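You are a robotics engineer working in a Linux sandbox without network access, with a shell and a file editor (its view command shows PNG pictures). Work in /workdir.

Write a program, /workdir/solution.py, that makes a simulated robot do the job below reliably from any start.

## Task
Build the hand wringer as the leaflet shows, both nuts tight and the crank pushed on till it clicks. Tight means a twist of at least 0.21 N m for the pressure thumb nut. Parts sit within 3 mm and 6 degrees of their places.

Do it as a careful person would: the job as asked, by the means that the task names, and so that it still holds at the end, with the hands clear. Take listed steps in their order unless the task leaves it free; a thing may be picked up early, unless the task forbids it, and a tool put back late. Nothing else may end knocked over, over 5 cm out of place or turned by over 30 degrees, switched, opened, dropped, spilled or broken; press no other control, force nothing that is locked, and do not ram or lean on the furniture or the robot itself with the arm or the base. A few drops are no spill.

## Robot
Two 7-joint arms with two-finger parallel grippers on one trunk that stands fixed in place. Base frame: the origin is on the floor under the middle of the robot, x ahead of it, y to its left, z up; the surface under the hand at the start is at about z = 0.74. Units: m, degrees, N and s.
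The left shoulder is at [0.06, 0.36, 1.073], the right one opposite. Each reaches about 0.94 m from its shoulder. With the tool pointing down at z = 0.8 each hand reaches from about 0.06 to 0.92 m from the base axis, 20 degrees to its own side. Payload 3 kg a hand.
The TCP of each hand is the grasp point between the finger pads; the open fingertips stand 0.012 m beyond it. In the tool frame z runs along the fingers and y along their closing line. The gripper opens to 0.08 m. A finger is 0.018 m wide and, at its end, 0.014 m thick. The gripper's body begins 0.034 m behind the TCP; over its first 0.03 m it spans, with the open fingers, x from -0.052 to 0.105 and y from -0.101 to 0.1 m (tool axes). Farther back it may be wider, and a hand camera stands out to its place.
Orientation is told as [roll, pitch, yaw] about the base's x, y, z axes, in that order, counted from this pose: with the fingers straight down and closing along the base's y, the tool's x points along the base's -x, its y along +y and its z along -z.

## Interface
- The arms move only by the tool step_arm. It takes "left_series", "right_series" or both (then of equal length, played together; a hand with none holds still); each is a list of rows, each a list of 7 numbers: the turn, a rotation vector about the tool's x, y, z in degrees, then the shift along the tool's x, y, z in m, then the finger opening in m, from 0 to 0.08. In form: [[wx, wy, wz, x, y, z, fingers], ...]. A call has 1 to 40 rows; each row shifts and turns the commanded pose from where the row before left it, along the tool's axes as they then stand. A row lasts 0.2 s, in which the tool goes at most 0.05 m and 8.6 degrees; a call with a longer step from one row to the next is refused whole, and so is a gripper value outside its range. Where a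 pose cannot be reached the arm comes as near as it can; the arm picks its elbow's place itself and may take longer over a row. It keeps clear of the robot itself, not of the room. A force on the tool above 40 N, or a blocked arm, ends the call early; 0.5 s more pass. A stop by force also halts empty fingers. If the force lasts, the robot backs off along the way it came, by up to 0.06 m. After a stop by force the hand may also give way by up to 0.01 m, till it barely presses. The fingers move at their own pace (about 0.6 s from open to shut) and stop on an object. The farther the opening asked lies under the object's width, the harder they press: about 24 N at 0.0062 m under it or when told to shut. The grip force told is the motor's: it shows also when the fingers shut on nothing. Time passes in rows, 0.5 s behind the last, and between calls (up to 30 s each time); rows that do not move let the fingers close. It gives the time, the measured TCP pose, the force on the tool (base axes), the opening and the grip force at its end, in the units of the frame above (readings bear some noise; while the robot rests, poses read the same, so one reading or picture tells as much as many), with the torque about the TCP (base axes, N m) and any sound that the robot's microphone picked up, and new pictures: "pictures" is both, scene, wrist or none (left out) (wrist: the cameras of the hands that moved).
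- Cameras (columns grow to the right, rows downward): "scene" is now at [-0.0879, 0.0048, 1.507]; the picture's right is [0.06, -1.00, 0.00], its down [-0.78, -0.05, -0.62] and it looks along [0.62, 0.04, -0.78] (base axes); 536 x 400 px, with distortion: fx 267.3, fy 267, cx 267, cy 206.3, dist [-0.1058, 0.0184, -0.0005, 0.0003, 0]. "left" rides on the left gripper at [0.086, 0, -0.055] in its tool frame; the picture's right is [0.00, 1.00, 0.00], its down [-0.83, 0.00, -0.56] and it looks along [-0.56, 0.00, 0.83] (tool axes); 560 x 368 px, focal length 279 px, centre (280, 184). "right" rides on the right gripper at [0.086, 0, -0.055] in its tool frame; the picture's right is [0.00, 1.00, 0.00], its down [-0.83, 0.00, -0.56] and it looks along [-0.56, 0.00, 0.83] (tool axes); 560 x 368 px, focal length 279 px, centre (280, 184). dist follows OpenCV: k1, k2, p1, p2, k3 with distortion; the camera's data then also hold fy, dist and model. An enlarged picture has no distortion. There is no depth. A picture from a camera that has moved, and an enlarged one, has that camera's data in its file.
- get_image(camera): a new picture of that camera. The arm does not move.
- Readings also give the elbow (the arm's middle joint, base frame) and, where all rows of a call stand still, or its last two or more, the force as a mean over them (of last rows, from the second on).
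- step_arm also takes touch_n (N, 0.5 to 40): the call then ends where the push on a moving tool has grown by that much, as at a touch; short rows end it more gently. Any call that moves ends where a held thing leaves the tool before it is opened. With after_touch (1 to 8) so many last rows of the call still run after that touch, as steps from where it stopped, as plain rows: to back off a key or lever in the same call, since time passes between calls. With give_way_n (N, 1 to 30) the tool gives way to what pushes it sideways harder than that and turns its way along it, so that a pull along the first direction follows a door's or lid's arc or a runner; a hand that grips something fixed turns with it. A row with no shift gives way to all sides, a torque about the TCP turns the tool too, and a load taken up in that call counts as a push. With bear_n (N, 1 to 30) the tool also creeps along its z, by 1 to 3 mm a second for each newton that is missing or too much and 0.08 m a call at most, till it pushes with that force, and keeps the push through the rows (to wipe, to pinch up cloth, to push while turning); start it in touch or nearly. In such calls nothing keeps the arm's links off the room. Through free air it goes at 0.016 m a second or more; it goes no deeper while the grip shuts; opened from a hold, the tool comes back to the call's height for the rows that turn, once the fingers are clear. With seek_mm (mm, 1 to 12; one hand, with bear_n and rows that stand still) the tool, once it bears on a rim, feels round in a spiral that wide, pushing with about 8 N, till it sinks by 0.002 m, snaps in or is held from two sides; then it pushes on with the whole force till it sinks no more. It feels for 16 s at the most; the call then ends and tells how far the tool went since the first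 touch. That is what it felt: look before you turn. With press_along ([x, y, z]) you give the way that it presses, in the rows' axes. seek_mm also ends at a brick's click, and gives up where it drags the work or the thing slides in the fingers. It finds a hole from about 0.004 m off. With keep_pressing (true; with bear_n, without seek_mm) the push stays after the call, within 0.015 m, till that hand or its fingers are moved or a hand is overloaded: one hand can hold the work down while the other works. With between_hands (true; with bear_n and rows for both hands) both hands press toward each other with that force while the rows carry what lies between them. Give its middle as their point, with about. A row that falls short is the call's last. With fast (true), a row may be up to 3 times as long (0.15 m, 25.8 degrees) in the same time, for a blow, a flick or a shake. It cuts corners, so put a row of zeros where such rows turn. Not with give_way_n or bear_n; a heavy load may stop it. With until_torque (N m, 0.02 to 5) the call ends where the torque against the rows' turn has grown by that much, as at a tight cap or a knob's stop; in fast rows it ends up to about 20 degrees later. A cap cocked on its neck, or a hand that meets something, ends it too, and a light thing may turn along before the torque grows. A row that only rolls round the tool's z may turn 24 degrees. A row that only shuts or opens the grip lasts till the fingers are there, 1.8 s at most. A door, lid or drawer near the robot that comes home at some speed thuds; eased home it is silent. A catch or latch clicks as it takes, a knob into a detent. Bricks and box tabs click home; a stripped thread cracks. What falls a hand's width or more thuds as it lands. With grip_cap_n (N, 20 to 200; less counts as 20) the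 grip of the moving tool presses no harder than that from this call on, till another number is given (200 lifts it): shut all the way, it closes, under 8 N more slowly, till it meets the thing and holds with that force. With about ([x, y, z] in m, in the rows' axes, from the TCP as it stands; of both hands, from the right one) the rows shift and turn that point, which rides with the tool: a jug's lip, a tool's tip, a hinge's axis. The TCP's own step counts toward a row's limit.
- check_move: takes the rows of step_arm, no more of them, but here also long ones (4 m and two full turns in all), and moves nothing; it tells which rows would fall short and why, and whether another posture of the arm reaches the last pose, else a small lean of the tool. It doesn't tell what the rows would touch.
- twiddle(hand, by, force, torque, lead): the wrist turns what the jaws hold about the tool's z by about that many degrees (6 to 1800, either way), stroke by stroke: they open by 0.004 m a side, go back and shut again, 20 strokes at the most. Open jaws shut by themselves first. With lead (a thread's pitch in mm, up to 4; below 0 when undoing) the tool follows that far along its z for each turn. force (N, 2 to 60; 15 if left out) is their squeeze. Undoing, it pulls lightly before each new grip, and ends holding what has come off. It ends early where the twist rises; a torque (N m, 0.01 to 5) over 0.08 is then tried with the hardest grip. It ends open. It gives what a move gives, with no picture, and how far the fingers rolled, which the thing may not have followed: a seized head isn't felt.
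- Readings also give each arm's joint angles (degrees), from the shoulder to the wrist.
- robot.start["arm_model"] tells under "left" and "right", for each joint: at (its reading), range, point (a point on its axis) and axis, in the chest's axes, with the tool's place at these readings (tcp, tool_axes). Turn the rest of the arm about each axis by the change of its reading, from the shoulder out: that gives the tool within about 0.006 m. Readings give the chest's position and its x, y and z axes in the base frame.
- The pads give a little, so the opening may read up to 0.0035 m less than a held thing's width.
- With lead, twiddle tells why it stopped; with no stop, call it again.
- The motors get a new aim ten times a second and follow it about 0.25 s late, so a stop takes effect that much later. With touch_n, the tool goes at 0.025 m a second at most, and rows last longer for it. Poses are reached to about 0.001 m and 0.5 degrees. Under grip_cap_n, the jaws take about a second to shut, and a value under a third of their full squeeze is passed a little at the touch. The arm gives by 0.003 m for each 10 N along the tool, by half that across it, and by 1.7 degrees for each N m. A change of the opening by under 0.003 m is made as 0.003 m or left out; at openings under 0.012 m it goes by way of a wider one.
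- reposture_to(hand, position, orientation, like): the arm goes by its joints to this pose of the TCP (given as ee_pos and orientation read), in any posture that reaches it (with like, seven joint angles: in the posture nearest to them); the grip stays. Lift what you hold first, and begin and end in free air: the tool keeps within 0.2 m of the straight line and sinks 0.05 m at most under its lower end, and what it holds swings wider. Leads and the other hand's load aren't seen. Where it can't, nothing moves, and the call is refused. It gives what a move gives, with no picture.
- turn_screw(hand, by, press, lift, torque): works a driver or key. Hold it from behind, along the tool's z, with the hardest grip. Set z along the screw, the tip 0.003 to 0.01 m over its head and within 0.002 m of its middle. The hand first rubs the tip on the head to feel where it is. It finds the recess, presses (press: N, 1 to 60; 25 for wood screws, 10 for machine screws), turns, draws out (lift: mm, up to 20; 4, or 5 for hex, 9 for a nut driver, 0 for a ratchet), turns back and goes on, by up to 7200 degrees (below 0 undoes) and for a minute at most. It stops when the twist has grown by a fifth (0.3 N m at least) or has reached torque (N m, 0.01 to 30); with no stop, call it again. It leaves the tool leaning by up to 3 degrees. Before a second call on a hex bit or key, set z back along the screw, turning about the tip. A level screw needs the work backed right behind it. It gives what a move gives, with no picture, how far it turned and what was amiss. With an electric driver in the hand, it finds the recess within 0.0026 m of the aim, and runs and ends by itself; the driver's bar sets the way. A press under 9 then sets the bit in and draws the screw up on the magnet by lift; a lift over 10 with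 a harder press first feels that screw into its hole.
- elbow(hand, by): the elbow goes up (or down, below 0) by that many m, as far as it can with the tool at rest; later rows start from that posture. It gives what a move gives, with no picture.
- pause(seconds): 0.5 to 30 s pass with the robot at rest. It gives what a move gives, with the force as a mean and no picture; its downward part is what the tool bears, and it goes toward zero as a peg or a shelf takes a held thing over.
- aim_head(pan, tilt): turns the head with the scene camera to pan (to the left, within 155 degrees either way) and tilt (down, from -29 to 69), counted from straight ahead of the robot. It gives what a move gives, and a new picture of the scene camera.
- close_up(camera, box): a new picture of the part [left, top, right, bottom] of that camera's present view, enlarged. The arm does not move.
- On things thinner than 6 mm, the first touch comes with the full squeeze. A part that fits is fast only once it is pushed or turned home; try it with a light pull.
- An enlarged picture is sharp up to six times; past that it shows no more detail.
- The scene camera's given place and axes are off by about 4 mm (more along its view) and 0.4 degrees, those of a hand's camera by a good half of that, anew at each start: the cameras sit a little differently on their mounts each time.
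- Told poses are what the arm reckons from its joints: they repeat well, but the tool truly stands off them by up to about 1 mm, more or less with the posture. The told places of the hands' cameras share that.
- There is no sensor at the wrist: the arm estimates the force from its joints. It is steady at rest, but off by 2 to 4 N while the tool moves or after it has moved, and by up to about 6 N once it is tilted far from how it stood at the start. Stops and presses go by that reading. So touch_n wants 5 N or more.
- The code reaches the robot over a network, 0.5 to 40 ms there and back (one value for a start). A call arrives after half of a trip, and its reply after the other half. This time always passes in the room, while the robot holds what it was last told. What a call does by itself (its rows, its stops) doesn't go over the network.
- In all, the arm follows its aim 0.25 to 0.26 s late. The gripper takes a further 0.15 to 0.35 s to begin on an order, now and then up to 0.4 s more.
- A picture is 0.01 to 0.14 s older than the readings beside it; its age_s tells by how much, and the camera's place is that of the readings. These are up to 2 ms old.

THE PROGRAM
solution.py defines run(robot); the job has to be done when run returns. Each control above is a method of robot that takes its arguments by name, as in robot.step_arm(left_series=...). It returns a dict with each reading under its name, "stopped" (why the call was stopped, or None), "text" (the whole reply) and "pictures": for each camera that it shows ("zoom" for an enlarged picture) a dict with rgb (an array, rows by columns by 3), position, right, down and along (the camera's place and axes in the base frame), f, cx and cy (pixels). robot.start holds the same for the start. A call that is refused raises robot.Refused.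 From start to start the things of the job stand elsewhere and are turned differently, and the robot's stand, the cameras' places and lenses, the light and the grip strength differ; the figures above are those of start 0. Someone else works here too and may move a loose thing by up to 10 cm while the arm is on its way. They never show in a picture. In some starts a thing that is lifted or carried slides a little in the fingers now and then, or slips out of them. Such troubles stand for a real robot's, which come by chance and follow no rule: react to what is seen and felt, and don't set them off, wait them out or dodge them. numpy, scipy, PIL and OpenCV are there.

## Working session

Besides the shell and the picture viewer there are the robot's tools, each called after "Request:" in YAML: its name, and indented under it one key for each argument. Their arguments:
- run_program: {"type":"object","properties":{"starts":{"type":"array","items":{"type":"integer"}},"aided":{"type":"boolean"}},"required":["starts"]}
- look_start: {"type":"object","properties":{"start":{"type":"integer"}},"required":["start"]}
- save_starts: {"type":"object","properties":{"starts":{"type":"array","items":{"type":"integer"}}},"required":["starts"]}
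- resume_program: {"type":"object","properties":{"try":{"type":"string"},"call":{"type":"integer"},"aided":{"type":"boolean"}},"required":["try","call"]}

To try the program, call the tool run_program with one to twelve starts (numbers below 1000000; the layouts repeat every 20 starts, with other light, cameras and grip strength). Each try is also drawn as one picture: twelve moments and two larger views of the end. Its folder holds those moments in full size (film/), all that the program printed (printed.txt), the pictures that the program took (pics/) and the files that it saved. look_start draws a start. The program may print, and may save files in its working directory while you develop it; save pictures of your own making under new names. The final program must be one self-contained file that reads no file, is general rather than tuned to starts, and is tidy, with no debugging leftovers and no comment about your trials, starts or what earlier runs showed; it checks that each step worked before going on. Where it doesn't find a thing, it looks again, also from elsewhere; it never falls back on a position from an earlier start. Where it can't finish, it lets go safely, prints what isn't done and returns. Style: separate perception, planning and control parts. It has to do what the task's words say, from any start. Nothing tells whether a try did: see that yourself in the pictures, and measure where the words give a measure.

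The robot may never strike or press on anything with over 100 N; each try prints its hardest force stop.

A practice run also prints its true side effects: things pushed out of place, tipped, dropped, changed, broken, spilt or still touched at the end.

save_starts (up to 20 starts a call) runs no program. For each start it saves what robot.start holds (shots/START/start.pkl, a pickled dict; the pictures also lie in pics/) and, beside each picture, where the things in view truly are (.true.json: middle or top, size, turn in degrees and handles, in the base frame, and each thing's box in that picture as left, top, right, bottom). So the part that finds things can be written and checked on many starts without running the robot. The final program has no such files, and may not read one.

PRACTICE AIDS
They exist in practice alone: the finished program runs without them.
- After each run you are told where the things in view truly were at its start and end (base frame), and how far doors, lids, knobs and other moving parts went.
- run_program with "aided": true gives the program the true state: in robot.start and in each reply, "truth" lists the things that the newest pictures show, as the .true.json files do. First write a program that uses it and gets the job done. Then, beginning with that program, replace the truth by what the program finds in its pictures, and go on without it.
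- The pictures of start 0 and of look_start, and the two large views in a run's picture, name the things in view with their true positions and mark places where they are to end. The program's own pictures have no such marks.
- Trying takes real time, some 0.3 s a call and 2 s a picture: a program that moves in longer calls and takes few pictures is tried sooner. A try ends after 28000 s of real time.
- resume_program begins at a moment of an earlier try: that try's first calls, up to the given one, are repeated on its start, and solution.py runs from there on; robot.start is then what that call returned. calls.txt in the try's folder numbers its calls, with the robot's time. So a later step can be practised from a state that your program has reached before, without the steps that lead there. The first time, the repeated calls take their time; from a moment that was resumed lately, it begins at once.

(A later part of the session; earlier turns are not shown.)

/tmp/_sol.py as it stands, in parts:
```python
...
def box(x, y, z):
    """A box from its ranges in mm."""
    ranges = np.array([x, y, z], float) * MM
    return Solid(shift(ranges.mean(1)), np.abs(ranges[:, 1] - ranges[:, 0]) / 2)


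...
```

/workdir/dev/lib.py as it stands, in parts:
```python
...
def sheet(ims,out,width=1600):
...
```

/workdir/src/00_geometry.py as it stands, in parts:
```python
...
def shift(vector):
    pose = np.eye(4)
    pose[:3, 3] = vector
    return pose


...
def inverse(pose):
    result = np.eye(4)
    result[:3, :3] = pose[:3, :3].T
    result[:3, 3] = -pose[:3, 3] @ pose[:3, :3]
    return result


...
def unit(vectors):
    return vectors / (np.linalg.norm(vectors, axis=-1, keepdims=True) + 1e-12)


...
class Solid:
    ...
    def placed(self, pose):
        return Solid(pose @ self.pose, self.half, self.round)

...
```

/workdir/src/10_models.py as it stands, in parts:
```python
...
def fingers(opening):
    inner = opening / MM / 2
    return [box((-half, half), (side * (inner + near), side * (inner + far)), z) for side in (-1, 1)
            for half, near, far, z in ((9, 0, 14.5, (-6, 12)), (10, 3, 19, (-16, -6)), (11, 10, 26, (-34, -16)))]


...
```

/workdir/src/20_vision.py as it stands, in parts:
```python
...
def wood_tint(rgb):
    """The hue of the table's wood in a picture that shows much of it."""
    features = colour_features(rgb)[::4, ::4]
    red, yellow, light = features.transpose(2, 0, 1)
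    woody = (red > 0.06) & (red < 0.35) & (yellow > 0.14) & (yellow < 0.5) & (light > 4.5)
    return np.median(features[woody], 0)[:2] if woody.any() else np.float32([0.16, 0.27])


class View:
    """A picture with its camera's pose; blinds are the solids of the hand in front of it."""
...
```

```bash
cd /workdir && cat src/20_vision.py dev/lib.py; cat /tmp/t.py; cat dev/x_base.py
```

```text
# ---------------------------------------------------------------- perception: pictures and model fits

def colour_features(rgb):
    logs = np.log(cv2.GaussianBlur(rgb, (0, 0), 0.8) + 4)
    return np.dstack([logs[..., 0] - logs[..., 1], logs[..., 1] - logs[..., 2], logs.mean(2)])


def likeness(features, colour):
    mean, spread = np.float32(colour[0]), np.float32(colour[1])
    return np.exp(-0.5 * np.sum(((features - mean[:features.shape[2]]) / spread[:features.shape[2]]) ** 2, 2))


def wood_tint(rgb):
    """The hue of the table's wood in a picture that shows much of it."""
    features = colour_features(rgb)[::4, ::4]
    red, yellow, light = features.transpose(2, 0, 1)
    woody = (red > 0.06) & (red < 0.35) & (yellow > 0.14) & (yellow < 0.5) & (light > 4.5)
    return np.median(features[woody], 0)[:2] if woody.any() else np.float32([0.16, 0.27])


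class View:
    """A picture with its camera's pose; blinds are the solids of the hand in front of it."""

    def __init__(self, rgb, lens, camera, blinds, tint):
        self.rgb, self.camera, self.blinds, self.tint = rgb.astype(np.float32), camera, blinds, tint
        self.f, self.centre = lens[0], np.array(lens[1:]) - 0.5
        self.eye = camera[:3, 3]
        self.extent = np.array(rgb.shape[1::-1])
        self.cache = {}

    def cached(self, key, make):
        if key not in self.cache:
            self.cache[key] = make()
        return self.cache[key]

    def to_camera(self, points):
        return (points - self.eye) @ self.camera[:3, :3]

    def project(self, points):
        local = self.to_camera(points)
        return self.f * local[..., :2] / np.maximum(local[..., 2:], 1e-3) + self.centre

    def on_level(self, pixel, level):
        """The point at that height which shows at the pixel."""
        ray = self.camera[:3, :3] @ np.r_[(np.asarray(pixel) - self.centre) / self.f, 1]
        return self.eye + ray * (level - self.eye[2]) / min(ray[2], -1e-3)

    def shows(self, pixels, border=2):
        return np.all((pixels >= border) & (pixels < self.extent - 1 - border), -1)

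    def pixels_per_metre(self, point):
        return self.f / max(0.03, self.to_camera(point)[2])

    def normals(self, points, tangents):
        along = unit(self.project(points + 1e-4 * tangents) - self.project(points))
        return np.c_[-along[:, 1], along[:, 0]]

    def silhouette(self, solids, grown=0):
        """A mask of the pixels that the solids cover."""
        mask = np.zeros(self.rgb.shape[:2], np.uint8)
        for solid in solids:
            points = solid.surface(solid.half.max())
            points = points[self.to_camera(points)[:, 2] > 0.01]
            if len(points) > 2:
                cv2.fillConvexPoly(mask, cv2.convexHull(np.round(self.project(points)).astype(np.int32)), 1)
        return cv2.dilate(mask, np.ones((2 * grown + 1,) * 2, np.uint8)) > 0

    @property
    def clear(self):
        """Where the fingers do not cover the picture."""
        return self.cached("clear", lambda: ~self.silhouette(self.blinds, 3))

    @property
    def features(self):
        """Colours relative to the wood, with the uneven light taken out."""
        def make():
            features = colour_features(self.rgb) - np.float32([*self.tint, 0])
            small = features[::8, ::8]
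            wood, blue = (likeness(small[..., :2], colour) * self.clear[::8, ::8] for colour in (WOOD, BLUE))
            light, weight = wood * small[..., 2] + blue * (small[..., 2] - BLUE[0][2]), wood + blue
            overall = (light.sum() + 5.0) / (weight.sum() + 1)
            light, weight = (cv2.GaussianBlur(a.astype(np.float32), (0, 0), 6) for a in (light, weight))
            features[..., 2] -= cv2.resize((light + 0.02 * overall) / (weight + 0.02), tuple(self.extent))
            return features
        return self.cached("features", make)

    def colour_map(self, colour):
        """How likely each pixel has this colour rather than that of the table or a board."""
        def make():
            ground = self.cached("ground", lambda: [likeness(self.features, c) for c in (WOOD, BLUE)])
            own = likeness(self.features, colour)
            others = sum(g for g, c in zip(ground, (WOOD, BLUE)) if c is not colour)
            return (own / (own + others + 0.04) * self.clear).astype(np.float32)
        return self.cached(colour, make)

    def edge_maps(self, corner, far_corner, pooling):
        """Edge strength in eight directions over a part of the picture, pooled and blurred."""
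        part = self.rgb[corner[1]:far_corner[1], corner[0]:far_corner[0]]
        part = np.log(cv2.GaussianBlur(part, (0, 0), 1.0) + 25)
        gx, gy = (cv2.Sobel(part, cv2.CV_32F, *order) / 8 for order in ((1, 0), (0, 1)))
        xx, xy, yy = np.sum(gx * gx, 2), np.sum(gx * gy, 2), np.sum(gy * gy, 2)
        power = np.hypot(xx - yy, 2 * xy)
        strength, direction = power / (power + 0.035 ** 2), np.arctan2(2 * xy, xx - yy) * np.float32(4 / np.pi)
        maps = []
        for index in range(8):
            layer = strength * np.clip(1.6 - np.abs((direction - index + 4) % 8 - 4), 0, 1)
            layer = cv2.dilate(layer, np.ones((pooling | 1,) * 2, np.uint8))[pooling // 2::pooling, pooling // 2::pooling]
            maps.append(cv2.GaussianBlur(layer, (0, 0), 0.7))
        return np.array(maps)

    def find_edges(self, pixels, normals, reach):
        """Offset along each normal to the likeliest edge within reach, and its strength (0 to 1)."""
        step = max(0.5, reach / 12)
        offsets = step * np.arange(-int(reach / step) - 3, int(reach / step) + 4)
        blur = max(0.7, round(step))
        smooth = self.cached(("smooth", blur), lambda: cv2.GaussianBlur(self.rgb, (0, 0), blur))
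        lines = pixels[:, None] + offsets[:, None] * normals[:, None]
        sideways = np.c_[normals[:, 1], -normals[:, 0]][:, None]
        profile = sum(cv2.remap(smooth, (lines + k * sideways).astype(np.float32), None, cv2.INTER_LINEAR,
                                borderMode=cv2.BORDER_REPLICATE) for k in (-1.2, 0, 1.2)) / 3
        slope = np.linalg.norm(profile[:, 4:] - profile[:, :-4], axis=2) / (4 * step)
        before, peak, after = slope[:, :-2], slope[:, 1:-1], slope[:, 2:]
        contrast = peak * max(1.0, step) / (profile[:, 3:-3].mean(2) + 25)
        strength = contrast ** 2 / (contrast ** 2 + 0.04 ** 2) * ((peak >= before) & (peak > after))
        best = np.argmax(strength * contrast ** 0.25 * np.exp(-0.5 * (offsets[3:-3] / (0.7 * reach)) ** 2), 1)
        chosen = np.arange(len(best)), best
        fraction = 0.5 * (before - after)[chosen] / np.minimum((before - 2 * peak + after)[chosen], -1e-6)
        return offsets[3:-3][best] + step * np.clip(fraction, -0.5, 0.5), strength[chosen]


def visible_outline(view, shape, pose, others=()):
    points, tangents = shape.outline(pose, view.eye)
    seen = view.shows(view.project(points), 4)
    for solid in (*view.blinds, *others):
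        seen &= ~solid.hides(points, view.eye, 0.4 * MM)
    return points[seen], tangents[seen]


def colour_probes(view, shape, pose, margin):
    """Points that show within the coloured solid's silhouette, and others just round it."""
    points = apply(pose, shape.hull)
    rim = points[cv2.convexHull(view.project(points).astype(np.float32), returnPoints=False).ravel()]
    rim = polyline(np.vstack([rim, rim[:1]]) / MM, shape.size / MM / 10)
    middle, sight = rim[:, :3].mean(0), unit(rim[:, :3] - view.eye)
    outward = unit(np.cross(rim[:, 3:], sight))
    outward *= np.sign(np.sum(outward * (rim[:, :3] - middle), 1))[:, None]
    inside = np.vstack([middle + share * (rim[:, :3] - middle) for share in (0.45, 0.8)])
    return inside, rim[:, :3] + margin * outward


def scan(view, shape, poses, shifts, tolerance, colour_weight=1.0, others=()):
    """For each pose the shift that matches the picture best: a list of (score, pose), best first."""
    scale = view.pixels_per_metre(poses[0][:3, 3])
    pooling = max(1, round(tolerance * scale / 1.5))
    corners = np.vstack([apply(pose, thinned(shape.points, 60)) for pose in poses])
    reach = np.linalg.norm(shifts, axis=1).max() * scale * 1.3 + 6 * pooling + 10
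    corner = np.clip(view.project(corners).min(0) - reach, 0, view.extent - 1).astype(int)
    far_corner = np.clip(view.project(corners).max(0) + reach, 0, view.extent).astype(int)
    if np.any(far_corner - corner < 4 * pooling):
        return []
    edges = view.edge_maps(corner, far_corner, pooling)
    pooled = np.s_[corner[1] + pooling // 2:far_corner[1]:pooling, corner[0] + pooling // 2:far_corner[0]:pooling]
    clear = np.pad(view.clear[pooled], 1).astype(np.float32)
    colour = np.pad(view.colour_map(shape.colour)[pooled], 1) if colour_weight else clear
    edges = np.pad(edges, ((0, 0), (1, 1), (1, 1))) * clear
    offsets = (shifts @ view.camera[:3, :3]).astype(np.float32)[:, None]
    origin = ((view.centre - corner - pooling // 2) / pooling + 1.5).astype(np.float32)

    def mean_at(layers, points, first=0):
        local = view.to_camera(points).astype(np.float32) + offsets
        zoom = np.float32(view.f / pooling) / np.maximum(local[..., 2], 0.01)
        column = np.clip((local[..., 0] * zoom + origin[0]).astype(np.int32), 0, clear.shape[1] - 1)
        row = np.clip((local[..., 1] * zoom + origin[1]).astype(np.int32), 0, clear.shape[0] - 1)
        index = row * clear.shape[1] + column
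        return layers.take(index + first * clear.size).sum(1) / (clear.take(index).sum(1) + 0.1 * len(points))

    results = []
    for pose in poses:
        points, tangents = shape.outline(pose, view.eye)
        seen = np.ones(len(points), bool)
        for solid in others:
            seen &= ~solid.hides(points, view.eye)
        points, tangents = thinned(points[seen], 160), thinned(tangents[seen], 160)
        if len(points) < 10:
            continue
        normals = view.normals(points, tangents)
        score = mean_at(edges, points, np.round(np.arctan2(normals[:, 1], normals[:, 0]) * 8 / np.pi).astype(int) % 8)
        if colour_weight:
            inside, outside = colour_probes(view, shape, pose, 0.8 * tolerance + 1.5 * MM)
            score = score + colour_weight * (mean_at(colour, inside) - 0.7 * mean_at(colour, outside))
        results.append((float(score.max()), shift(shifts[score.argmax()]) @ pose))
    return sorted(results, key=lambda result: -result[0])


def stiffness(shifts_mm, turns_degrees, frame=np.eye(4)):
    """Weights that hold a fit to its prior, from the spreads along and about the frame's axes."""
    spreads = np.r_[np.broadcast_to(shifts_mm, 3) * MM, np.radians(np.broadcast_to(turns_degrees, 3))]
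    axes = np.kron(np.eye(2), frame[:3, :3])
    return axes @ np.diag(spreads ** -2.0) @ axes.T


@dataclass(eq=False)
class Fit:
    """A fitted pose; support is the share of its edges found, weights its inverse covariance."""
    pose: np.ndarray
    support: float = 0.0
    count: int = 0
    weights: np.ndarray = None


def refine(views, shape, pose, hold, reach, prior=None, others=()):
    """Draws the model's edges onto those in the pictures, starting within reach (m) of them."""
    prior = pose if prior is None else prior
    for share in (1.0, 0.7, 0.45, 0.25, 0.1, 0.0):
        slopes, misses, trusts, scales = [], [], [], []
        for view in views:
            points, tangents = visible_outline(view, shape, pose, others)
            if len(points) < 5:
                continue
            scale = view.pixels_per_metre(pose[:3, 3])
            pixels_reach = max(share * reach * scale, 2.5, 0.6 * MM * scale)
            normals, local = view.normals(points, tangents), view.to_camera(points)
            miss, strength = view.find_edges(view.project(points), normals, pixels_reach)
            across = np.c_[normals, -np.sum(normals * local[:, :2], 1) / local[:, 2]] * view.f / local[:, 2:]
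            across = across @ view.camera[:3, :3].T
            slopes.append(np.c_[across, np.cross(points - pose[:3, 3], across)])
            misses.append(miss)
            trusts.append(strength)
            scales.append(np.full(len(miss), pixels_reach / 3))
        if not slopes:
            return Fit(pose)
        slopes, misses, trusts, scales = map(np.concatenate, (slopes, misses, trusts, scales))
        step, off = np.zeros(6), difference(pose, prior)
        for widening in (3, 1.5, 1, 1):
            weight = trusts / (1 + ((misses - slopes @ step) / (widening * scales)) ** 2) ** 2 / (1.5 * scales) ** 2
            weights = slopes.T @ (slopes * weight[:, None])
            step = np.linalg.solve(weights + hold, slopes.T @ (weight * misses) - hold @ off)
        pose = nudged(pose, step)
    found = trusts * np.exp(-0.5 * ((misses - slopes @ step) / (1.5 * scales)) ** 2)
    return Fit(pose, float(found.mean()), len(found), weights)


import glob,pickle,sys,os,time
_src=''.join(open(f).read() for f in sorted(glob.glob('/workdir/src/*.py')))
open('/tmp/_sol.py','w').write(_src)
exec(compile(_src,'/tmp/_sol.py','exec'))
np.set_printoptions(precision=2,suppress=True,linewidth=170)
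R0_=np.diag([-1.,1,-1])
def oldview(f,hand=None,mount=np.eye(4),tint=None):
    p=pickle.load(open(f,'rb')); r=p['read']
    hand=hand or min(('left','right'),key=lambda h:np.linalg.norm(r[h+'_ee_pos']-p['position']))
    tool=shift(r[hand+'_ee_pos']); tool[:3,:3]=Rotation.from_euler('xyz',r[hand+'_orientation'],degrees=True).as_matrix()@R0_
    cam=shift(p['position']); cam[:3,:3]=Rotation.from_matrix(np.c_[p['right'],p['down'],p['along']]).as_matrix()
    rgb=p['rgb'].astype(np.float32)
    v=View(rgb,(p['f'],p['cx'],p['cy']),cam@mount,[s.placed(tool) for s in fingers(r[hand+'_width'])],wood_tint(rgb) if tint is None else tint)
    v.tool=tool; v.truth=p.get('truth'); v.hand=hand; v.nominal=cam
    return v
def overlay(view,items,zoom=2,crop=True,others=(),rot=True,pad=25,maxw=800):
    allp=[view.project(visible_outline(view,s,p,others)[0]) for s,p in items]
    a=np.vstack(allp) if allp else np.zeros((0,2))
    lo,hi=np.array([0,0]),view.extent
    if crop and len(a): lo=np.clip(a.min(0)-pad,0,None).astype(int); hi=np.minimum(a.max(0)+pad,view.extent).astype(int)
    zoom=min(zoom,maxw/max(hi-lo))
    im=cv2.resize((255*(view.rgb[lo[1]:hi[1],lo[0]:hi[0],::-1]/255)**0.75).clip(0,255).astype(np.uint8),None,fx=zoom,fy=zoom,interpolation=cv2.INTER_CUBIC)
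    for u in (a-lo+0.5)*zoom-0.5: cv2.circle(im,tuple(np.round(u*16).astype(int)),14,(255,255,0),-1,cv2.LINE_AA,4)
    return np.ascontiguousarray(im[::-1,::-1]) if rot else im
def sheet(ims,out,width=1600):
    rows=[[]]
    for i in ims:
        if sum(j.shape[1] for j in rows[-1])+i.shape[1]>width and rows[-1]: rows.append([])
        rows[-1].append(i)
    W=max(sum(j.shape[1] for j in r) for r in rows)
    S=np.zeros((sum(max(j.shape[0] for j in r) for r in rows),W,3),np.uint8);y=0
    for r in rows:
        x=0
        for j in r: S[y:y+j.shape[0],x:x+j.shape[1]]=j;x+=j.shape[1]
        y+=max(j.shape[0] for j in r)
    cv2.imwrite(out,S)
def mmdeg(d): return np.r_[d[:3]*1e3,np.degrees(d[3:])]
exec(open('/workdir/dev/lib.py').read())
R='/workdir/runs/004_start0/'
def P(x,y,z,yaw): return shift([x,y,z])@turn(Z,yaw)
cases=[('bed_top_z',BED,P(.501,.084,.74,-77)),('bed_front_z',BED,P(.501,.084,.74,-77)),('bed_side_z',BED,P(.501,.084,.74,-77)),
('blocks_top_z',MIDDLE,P(.448,-.203,.767,90)),('blocks_side',MIDDLE,P(.448,-.203,.767,90)),('blocks_side_z',UPPER,P(.448,-.259,.758,90)),('blocks_top_z',BUFFER,P(.448,-.315,.755,90)),
('crank_top_z',CRANK,P(.557,-.341,.7595,-90)),('crank_a_z',CRANK,P(.557,-.341,.7595,-90)),('cream_top_z',DRIVE_ROLLER,P(.614,-.2315,.767,-90)),('cream_top',TRAY,P(.535,-.184,.7565,-90)),('bed_side_z',NUT,P(.352,.153,.747,0))]
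ims=[]
for n,s,p in cases:
    v=oldview(R+n+'.pkl'); t=time.time()
    f=refine([v],s,p,stiffness(5,5),4*MM)
    print(n,s.name,mmdeg(difference(f.pose,p)),round(f.support,2),f.count,round(time.time()-t,2))
    ims.append(overlay(v,[(s,f.pose)],4,maxw=530,pad=8))
sheet(ims,'/tmp/a.png')
import pickle, time, numpy as np, cv2
from scipy.spatial.transform import Rotation as Rot
R0=np.diag([-1.,1,-1])
def ori(r=0,p=0,y=0): return Rot.from_euler('xyz',[r,p,y],degrees=True).as_matrix()@R0
class X:
    def __init__(s,robot):
        s.r=robot; s.last=robot.start; s.w={'left':0.08,'right':0.08}; s.n=0
    def pose(s,h):
        return np.array(s.last[h+'_ee_pos']), ori(*s.last[h+'_orientation'])
    def rows(s,h,p,R,w=None,step=0.04,ang=7.5,frm=None):
        p0,Ra=frm or s.pose(h)
        w=s.w[h] if w is None else w
        p=np.array(p,float)
        rv=Rot.from_matrix(Ra.T@R).as_rotvec()
        n=int(max(1,np.ceil(np.linalg.norm(p-p0)/step),np.ceil(np.degrees(np.linalg.norm(rv))/ang)))
        out=[];Rc=Ra
        for i in range(n):
            d=Rc.T@((p-p0)/n)
            out.append([*map(float,np.degrees(rv)/n),*map(float,d),float(w)])
            Rc=Rc@Rot.from_rotvec(rv/n).as_matrix()
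        return out
    def go(s,h,p,R=None,w=None,step=0.04,ang=7.5,hold=0,**kw):
        if R is None: R=s.pose(h)[1]
        if w is not None: s.w[h]=w
        rows=s.rows(h,p,R,w,step,ang)+[[0,0,0,0,0,0,s.w[h]]]*hold
        for i in range(0,len(rows),40):
            s.last=s.r.step_arm(**{h+'_series':rows[i:i+40]},**kw)
            if s.last['stopped']: break
        q,Q=s.pose(h)
        print(f"{h} t={s.last['time']:.1f} ->",np.round(p,4),'err mm',np.round((q-p)*1e3,1),'deg',np.round(np.degrees(Rot.from_matrix(Q@R.T).as_rotvec()),2),'F',s.last[h+'_wrist_force'],'w',s.last[h+'_width'],s.last[h+'_finger_force'],'stop',s.last['stopped'], s.extra())
        return s.last
    def extra(s):
        return [l for l in s.last['text'].split('\n') if not l.startswith(("time","left_","right_","chest","head pan","left joints","right joints"))]
    def grip(s,h,w,**kw):
        s.w[h]=w
        s.last=s.r.step_arm(**{h+'_series':[[0,0,0,0,0,0,w]]*3},**kw)
        print(h,'grip',w,'->',s.last[h+'_width'],s.last[h+'_finger_force'],'F',s.last[h+'_wrist_force'],s.extra())
    def save(s,name,pic):
        pickle.dump(pic,open(name+'.pkl','wb'))
        cv2.imwrite(name+'.png',np.ascontiguousarray(pic['rgb'][:,:,::-1]))
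    def img(s,cam,name):
        r=s.r.get_image(camera=cam); p=dict(r['pictures'][cam]); p['read']={k:v for k,v in r.items() if k not in('pictures','text')}; s.save(name,p); return p
    def zoom(s,cam,box,name):
        r=s.r.close_up(camera=cam,box=[int(round(b)) for b in box]); p=dict(r['pictures']['zoom']); p['read']={k:v for k,v in r.items() if k not in('pictures','text')}; p['box']=box; s.save(name,p); return p
def proj(pic,P):
    d=np.asarray(P,float)-pic['position']
    z=d@pic['along']
    return np.stack([pic['cx']+pic['f']*(d@pic['right'])/z,pic['cy']+pic['f']*(d@pic['down'])/z],-1)
def lookpose(target,dist,tilt,yaw):
    """tool pose whose camera looks at target from dist, view tilted from vertical by tilt, heading yaw"""
    R=ori(0,34.2-tilt,yaw)
    al=R@np.array([-0.562,0,0.827])
    c=np.array(target)-al*dist
    return c-R@np.array([0.086,0,-0.055]),R
```

```bash
cd /workdir && python - <<'E'
import re
s=open('dev/lib.py').read()
old=s[s.index('def oldview'):s.index('def overlay')]
new='''_al=unit(np.array([-0.562,0,0.827])); _M=shift([0.086,0,-0.055]); _M[:3,:3]=np.c_[Y,np.cross(_al,Y),_al]
def oldview(f,opening=0.08,mount=np.eye(4),tint=None):
    p=pickle.load(open(f,'rb')) if isinstance(f,str) else f
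    cam=shift(p['position']); cam[:3,:3]=Rotation.from_matrix(np.c_[p['right'],p['down'],p['along']]).as_matrix()
    tool=cam@inverse(_M)
    rgb=p['rgb'].astype(np.float32)
    v=View(rgb,(p['f'],p['cx'],p['cy']),cam@mount,[s.placed(tool) for s in fingers(opening)],wood_tint(rgb) if tint is None else tint)
    v.tool=tool; v.truth=p.get('truth'); v.nominal=cam; v.raw=p
    return v
'''
open('dev/lib.py','w').write(s.replace(old,new))
E
python - <<'E'
import pickle,glob
for f in sorted(glob.glob('/workdir/runs/004_start0/*.pkl')):
    p=pickle.load(open(f,'rb')); print(f.split('/')[-1],p['rgb'].shape,round(p['f']),round(p['cx']),round(p['cy']),p['position'],p['along'],p.get('box'))
E
python /tmp/t.py
```

```text
bed_front.pkl (368, 560, 3) 279 280 184 [0.2627 0.0306 0.9717] [ 0.7969  0.1824 -0.576 ] None
bed_front_z.pkl (368, 560, 3) 558 280 184 [0.2627 0.0306 0.9717] [ 0.7969  0.1824 -0.576 ] [140, 92.0, 420, 276.0]
bed_side.pkl (368, 560, 3) 279 280 184 [ 0.5023 -0.1611  0.9732] [-7.000e-04  8.184e-01 -5.746e-01] None
bed_side_z.pkl (368, 560, 3) 558 280 184 [ 0.5023 -0.1613  0.973 ] [ 1.000e-04  8.184e-01 -5.747e-01] [140, 92.0, 420, 276.0]
bed_top.pkl (368, 560, 3) 279 280 184 [0.4767 0.0848 1.1007] [ 0.0873  0.0012 -0.9962] None
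bed_top_z.pkl (368, 560, 3) 558 280 184 [0.4768 0.0848 1.1003] [ 8.660e-02  8.000e-04 -9.962e-01] [140, 92.0, 420, 276.0]
blocks_side.pkl (368, 560, 3) 279 280 184 [ 0.3841 -0.4392  0.8708] [ 0.2972  0.8139 -0.4992] None
blocks_side_z.pkl (368, 560, 3) 969 280 184 [ 0.3843 -0.4391  0.8709] [ 0.297   0.8136 -0.4997] [200, 131.42857142857144, 360, 236.57142857142856]
blocks_top.pkl (368, 560, 3) 279 280 184 [ 0.4323 -0.2581  0.9599] [ 0.0794 -0.0018 -0.9968] None
blocks_top_z.pkl (368, 560, 3) 601 280 184 [ 0.4324 -0.2583  0.9599] [ 0.0797 -0.0017 -0.9968] [150, 98.57142857142857, 410, 269.42857142857144]
crank_a.pkl (368, 560, 3) 279 280 184 [ 0.5051 -0.1542  0.8608] [ 0.1525 -0.8507 -0.5031] None
crank_a_z.pkl (368, 560, 3) 969 280 184 [ 0.505  -0.1541  0.8607] [ 0.1528 -0.8505 -0.5034] [200, 131.42857142857144, 360, 236.57142857142856]
crank_b.pkl (368, 560, 3) 279 280 184 [ 0.5047 -0.4933  0.861 ] [ 0.1487  0.8546 -0.4976] None
crank_b_z.pkl (368, 560, 3) 969 280 184 [ 0.5046 -0.4934  0.8609] [ 0.1489  0.8545 -0.4977] [200, 131.42857142857144, 360, 236.57142857142856]
crank_top.pkl (368, 560, 3) 279 280 184 [ 0.5184 -0.3254  0.9592] [ 0.0865 -0.0036 -0.9962] None
crank_top_z.pkl (368, 560, 3) 969 280 184 [ 0.5182 -0.3255  0.959 ] [ 0.0865 -0.0036 -0.9962] [200, 131.42857142857144, 360, 236.57142857142856]
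cream_end.pkl (368, 560, 3) 279 280 184 [ 0.5294 -0.4943  0.8673] [ 0.4345  0.7496 -0.4992] None
cream_end_z.pkl (368, 560, 3) 1556 280 184 [ 0.5294 -0.4943  0.8673] [ 0.4344  0.7496 -0.4994] [230, 151.14285714285714, 330, 216.85714285714286]
cream_top.pkl (368, 560, 3) 279 280 184 [ 0.5964 -0.2398  0.9865] [ 0.0873  0.0033 -0.9962] None
cream_top_z.pkl (368, 560, 3) 458 280 184 [ 0.5964 -0.2398  0.9863] [ 0.0872  0.0033 -0.9962] [110, 72.28571428571429, 450, 295.7142857142857]
panel00.pkl (368, 560, 3) 1253 -357 -9 [0.4997 0.0494 1.0636] [ 8.602e-01  1.000e-04 -5.100e-01] [360.0, 185.5, 484.0, 267.5]
panel01.pkl (368, 560, 3) 1253 47 -9 [0.4997 0.0494 1.0636] [ 8.602e-01  1.000e-04 -5.100e-01] [270.0, 185.5, 394.0, 267.5]
panel02.pkl (368, 560, 3) 1253 450 -9 [0.4997 0.0494 1.0636] [ 8.602e-01  1.000e-04 -5.100e-01] [180.5, 185.5, 304.5, 267.5]
panel03.pkl (368, 560, 3) 1253 854 -9 [0.4997 0.0494 1.0636] [ 0.8602  0.     -0.51  ] [89.5, 185.5, 213.5, 267.5]
panel04.pkl (368, 560, 3) 1253 -357 350 [0.4997 0.0494 1.0637] [ 0.8602  0.     -0.51  ] [360.0, 106.5, 484.0, 188.5]
panel05.pkl (368, 560, 3) 1253 47 350 [0.4997 0.0494 1.0637] [ 0.8602  0.     -0.51  ] [270.0, 106.5, 394.0, 188.5]
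panel06.pkl (368, 560, 3) 1253 450 350 [0.4997 0.0494 1.0637] [ 0.8602  0.     -0.51  ] [180.5, 106.5, 304.5, 188.5]
panel07.pkl (368, 560, 3) 1253 854 350 [0.4997 0.0494 1.0637] [ 0.8602  0.     -0.5101] [89.5, 106.5, 213.5, 188.5]
panel08.pkl (368, 560, 3) 1253 -357 705 [0.4997 0.0494 1.0637] [ 8.601e-01 -1.000e-04 -5.101e-01] [360.0, 27.0, 484.0, 109.0]
panel09.pkl (368, 560, 3) 1253 47 705 [0.4997 0.0494 1.0636] [ 8.601e-01 -1.000e-04 -5.101e-01] [270.0, 27.0, 394.0, 109.0]
panel10.pkl (368, 560, 3) 1253 450 705 [0.4997 0.0494 1.0636] [ 8.601e-01 -1.000e-04 -5.101e-01] [180.5, 27.0, 304.5, 109.0]
panel11.pkl (368, 560, 3) 1253 854 705 [0.4997 0.0494 1.0637] [ 8.601e-01 -1.000e-04 -5.101e-01] [89.5, 27.0, 213.5, 109.0]
bed_top_z bed [ 2.54  0.8  -0.66  0.18 -0.06  0.2 ] 0.81 637 0.02
bed_front_z bed [ 0.5   0.63  2.07 -0.13  0.15  0.26] 0.81 682 0.02
bed_side_z bed [ 0.61  0.99  0.67  0.43 -0.04  0.12] 0.83 557 0.02
blocks_top_z middle bearing block [ 2.33  0.97  1.96  0.03 -0.12  0.2 ] 0.89 252 0.01
blocks_side middle bearing block [ 0.77  0.48  0.24 -8.75  1.43  0.59] 0.75 281 0.01
blocks_side_z top bearing block [ 1.25  1.51  1.67  0.3  -0.35 -0.34] 0.89 236 0.01
blocks_top_z rubber buffer [ 2.74  0.35  0.49 -0.2  -1.39  0.41] 0.94 203 0.01
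crank_top_z crank [ 1.8   1.3  -0.18  2.52 -4.49 -0.18] 0.71 355 0.02
crank_a_z crank [ 1.3  -0.25  1.37  1.64 -1.47 -0.19] 0.69 303 0.01
cream_top_z cream drive roller [ 3.8   1.11 -4.64 -2.85 -0.   -0.21] 0.66 343 0.01
cream_top drip tray [ 2.51 -0.85  1.24  2.17 -2.57 -0.65] 0.82 292 0.01
bed_side_z thumb nut [ 0.25  1.09  2.34  0.11 -0.63  0.  ] 0.87 197 0.01
```

View /tmp/a.png

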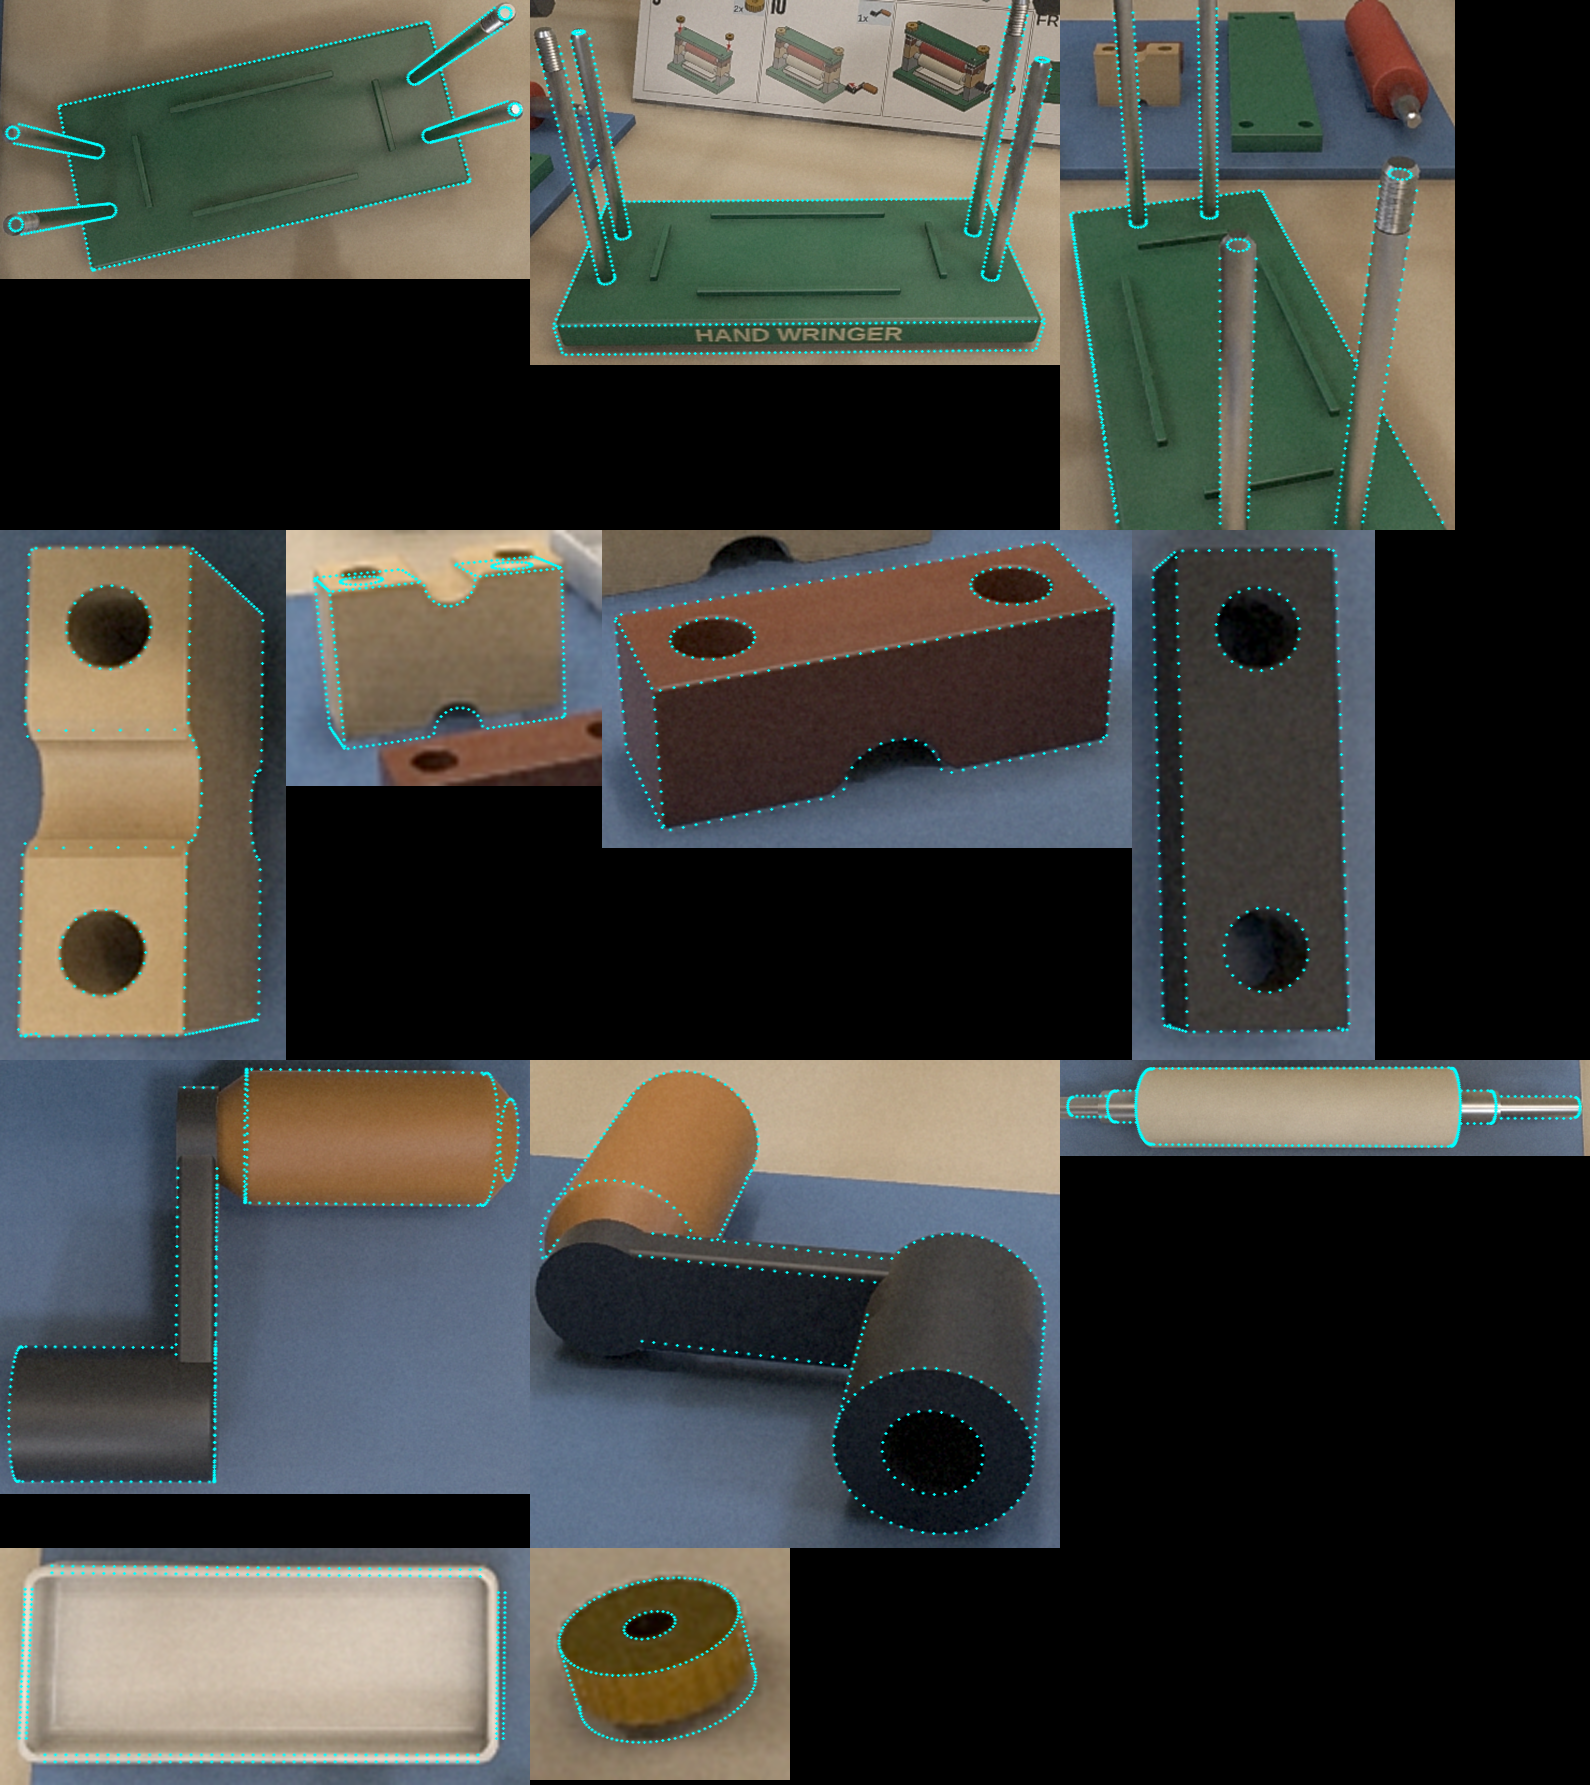

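```bash
cd /workdir && python - <<'E'
import json
d=json.load(open('shots/0/pics/000_scene.true.json'))
for t in (d if isinstance(d,list) else d.get('things',d)): print(t)
E
ls runs/006_start0/*.pkl runs/007_start0/*.pkl runs/008_start0/*.pkl | xargs -n1 basename | tr '\n' ' '; cat dev/e_common.py dev/e1.py
```

```text
{'name': 'wringer bed', 'centre': [0.501, 0.084, 0.815], 'size': [0.23, 0.1, 0.149], 'yaw': -77.0, 'tilt': 0, 'foot_top_z': [0.74, 0.889], 'box': [226, 171, 292, 223]}
{'name': 'lower bearing block', 'centre': [0.753, 0.445, 0.759], 'size': [0.018, 0.054, 0.038], 'yaw': -84.0, 'tilt': 0, 'foot_top_z': [0.74, 0.778], 'box': [176, 148, 184, 163]}
{'name': 'middle bearing block', 'centre': [0.448, 0.343, 0.767], 'size': [0.018, 0.054, 0.036], 'yaw': -90.0, 'tilt': 0, 'foot_top_z': [0.749, 0.785], 'box': [178, 202, 190, 221]}
{'name': 'top bearing block', 'centre': [0.448, 0.399, 0.758], 'size': [0.018, 0.054, 0.018], 'yaw': -90.0, 'tilt': 0, 'foot_top_z': [0.749, 0.767], 'box': [165, 205, 175, 220]}
{'name': 'rubber buffer', 'centre': [0.39, 0.268, 0.755], 'size': [0.018, 0.054, 0.012], 'yaw': -165.0, 'tilt': 0, 'foot_top_z': [0.749, 0.761], 'box': [194, 224, 211, 232]}
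{'name': 'lower bearing block', 'centre': [0.378, 0.05, 0.759], 'size': [0.018, 0.054, 0.038], 'yaw': 113.0, 'tilt': 0, 'foot_top_z': [0.74, 0.778], 'box': [260, 224, 271, 244]}
{'name': 'middle bearing block', 'centre': [0.448, -0.203, 0.767], 'size': [0.018, 0.054, 0.036], 'yaw': -90.0, 'tilt': 0, 'foot_top_z': [0.749, 0.785], 'box': [337, 210, 345, 229]}
{'name': 'top bearing block', 'centre': [0.448, -0.259, 0.758], 'size': [0.018, 0.054, 0.018], 'yaw': -90.0, 'tilt': 0, 'foot_top_z': [0.749, 0.767], 'box': [352, 214, 360, 229]}
{'name': 'rubber buffer', 'centre': [0.448, -0.315, 0.755], 'size': [0.018, 0.054, 0.012], 'yaw': -90.0, 'tilt': 0, 'foot_top_z': [0.749, 0.761], 'box': [368, 216, 376, 230]}
{'name': 'drip tray', 'centre': [0.535, -0.184, 0.756], 'size': [0.14, 0.056, 0.015], 'yaw': -90.0, 'tilt': 0, 'foot_top_z': [0.749, 0.764], 'box': [313, 194, 353, 209]}
{'name': 'cream drive roller', 'centre': [0.614, -0.24, 0.767], 'size': [0.036, 0.036, 0.235], 'yaw': 0.0, 'tilt': 90, 'foot_top_z': [0.748, 0.786], 'box': [315, 179, 376, 190]}
{'name': 'red top roller', 'centre': [0.614, 0.38, 0.767], 'size': [0.036, 0.036, 0.218], 'yaw': 0.0, 'tilt': 90, 'foot_top_z': [0.748, 0.786], 'box': [159, 172, 214, 183]}
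{'name': 'top bar', 'centre': [0.535, 0.38, 0.755], 'size': [0.224, 0.054, 0.012], 'yaw': -90.0, 'tilt': 0, 'foot_top_z': [0.749, 0.761], 'box': [151, 187, 212, 202]}
{'name': 'pressure thumb nut', 'centre': [0.352, 0.153, 0.747], 'size': [0.03, 0.03, 0.014], 'yaw': 81.0, 'tilt': 0, 'foot_top_z': [0.74, 0.754], 'box': [229, 236, 239, 246]}
{'name': 'pressure thumb nut', 'centre': [0.347, -0.023, 0.747], 'size': [0.03, 0.03, 0.014], 'yaw': 77.0, 'tilt': 0, 'foot_top_z': [0.74, 0.754], 'box': [283, 240, 292, 250]}
{'name': 'crank', 'centre': [0.534, -0.325, 0.759], 'size': [0.021, 0.064, 0.076], 'yaw': 67.0, 'tilt': 90, 'foot_top_z': [0.749, 0.77], 'box': [360, 196, 381, 210]}
bar_a.pkl bar_b.pkl bar_c.pkl buf1_a.pkl buf1_b.pkl buf1_c.pkl buf2_a.pkl buf2_b.pkl buf2_c.pkl cream_a.pkl cream_b.pkl cream_c.pkl low1_a.pkl low1_b.pkl low1_c.pkl low2_a.pkl low2_b.pkl low2_c.pkl mid1_a.pkl mid1_b.pkl mid1_c.pkl mid2_a.pkl mid2_b.pkl mid2_c.pkl red_a.pkl red_b.pkl red_c.pkl top1_a.pkl top1_b.pkl top1_c.pkl top2_a.pkl top2_b.pkl top2_c.pkl tray_a.pkl tray_b.pkl tray_c.pkl nut_a.pkl nut_b.pkl nut_c0.pkl nut_c1.pkl nut_d.pkl cr_a.pkl cr_b.pkl cr_c.pkl cr_d05.pkl cr_d11.pkl cr_d17.pkl cr_d23.pkl cr_e.pkl BED=np.array([0.501,0.084,0.74]); BY=-77.
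def B(x,y,z):
    a=np.radians(BY); return BED+np.array([x*np.cos(a)-y*np.sin(a),x*np.sin(a)+y*np.cos(a),z])
def fine(x,h,p,R):
    x.go(h,p,R)
def pick(x,h,p,yaw,wopen,wshut=0.0):
    R=ori(0,0,yaw); q=x.pose(h)[0]
    x.go(h,[p[0],p[1],max(q[2],0.96)],R,w=wopen)
    x.go(h,[p[0],p[1],p[2]+0.03],R)
    x.go(h,p,R,step=0.01)
    x.grip(h,wshut)
    x.go(h,[p[0],p[1],0.96],R)
def park(x,h):
    q=x.pose(h)[0]
    x.go(h,[q[0],q[1],0.98]); x.go(h,[0.4,0.42 if h=='left' else -0.36,1.0],ori())
def put(x,h,p,yaw,zabove,wopen,name):
    R=ori(0,0,yaw)
    x.go(h,[p[0],p[1],0.96],R)
    x.go(h,[p[0],p[1],zabove],R)
    x.img(h,name+'_a')
    x.go(h,p,R,step=0.005,touch_n=12)
    print(x.last[h+'_torque'])
    x.img(h,name+'_b')
    x.grip(h,wopen)
    x.go(h,[p[0],p[1],0.96],R)
    x.img(h,name+'_c')
def run(robot):
    x=X(robot)
    t0=time.time()
    def campose(c,tilt,yaw=0):
        R=ori(0,34.2-tilt,yaw); return np.array(c)-R@np.array([0.086,0,-0.055]),R
    for k,(cx,tilt) in enumerate([(0.40,12),(0.48,33)]):
        rows={h:x.rows(h,*campose([cx,y,1.22],tilt)) for h,y in(('left',0.30),('right',-0.20))}
        n=max(map(len,rows.values()))
        x.last=robot.step_arm(**{h+'_series':r+[[0,0,0,0,0,0,.08]]*(n-len(r)) for h,r in rows.items()})
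        print(x.last['stopped'])
        for h in('left','right'):
            T=[[robot.close_up(camera=h,box=[i*280,j*184,i*280+280,j*184+184]) for i in(0,1)] for j in(0,1)]
            p=dict(T[0][0]['pictures']['zoom'])
            p['tiles']=[{k:v for k,v in t['pictures']['zoom'].items() if k!='rgb'} for r in T for t in r]
            p['rgb']=np.vstack([np.hstack([t['pictures']['zoom']['rgb'] for t in r]) for r in T])
            p['truth']=[a for r in T for t in r for a in t.get('truth',[])]
            p['read']={k:v for k,v in T[0][0].items() if k not in('pictures','text','truth')}
            x.save(f'sv_{h}{k}',p)
    print(p['tiles'][0],p['tiles'][3],time.time()-t0)
```

```bash
cd /workdir && cat > /tmp/t.py <<'E'
exec(open('/workdir/dev/lib.py').read())
def crop(f,box,z,rot=True):
    p=pickle.load(open(f,'rb')); im=p['rgb'][::-1,::-1] if rot else p['rgb']
    im=im[box[1]:box[3],box[0]:box[2],::-1]
    return cv2.resize((255*(im/255.)**0.7).astype(np.uint8),None,fx=z,fy=z,interpolation=cv2.INTER_CUBIC)
R='/workdir/runs/'
ims=[crop(R+'004_start0/bed_front_z.pkl',(0,0,560,368),1.4),crop(R+'007_start0/nut_a.pkl',(0,0,560,368),1.4),crop(R+'007_start0/nut_b.pkl',(0,0,560,368),1.4),crop(R+'004_start0/cream_end_z.pkl',(0,0,560,368),1.4),crop(R+'006_start0/tray_a.pkl',(0,0,560,368),1.4),crop(R+'006_start0/low1_a.pkl',(0,0,560,368),1.4)]
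sheet(ims,'/tmp/a.png')
E
python /tmp/t.py
```

```text
(no output)
```

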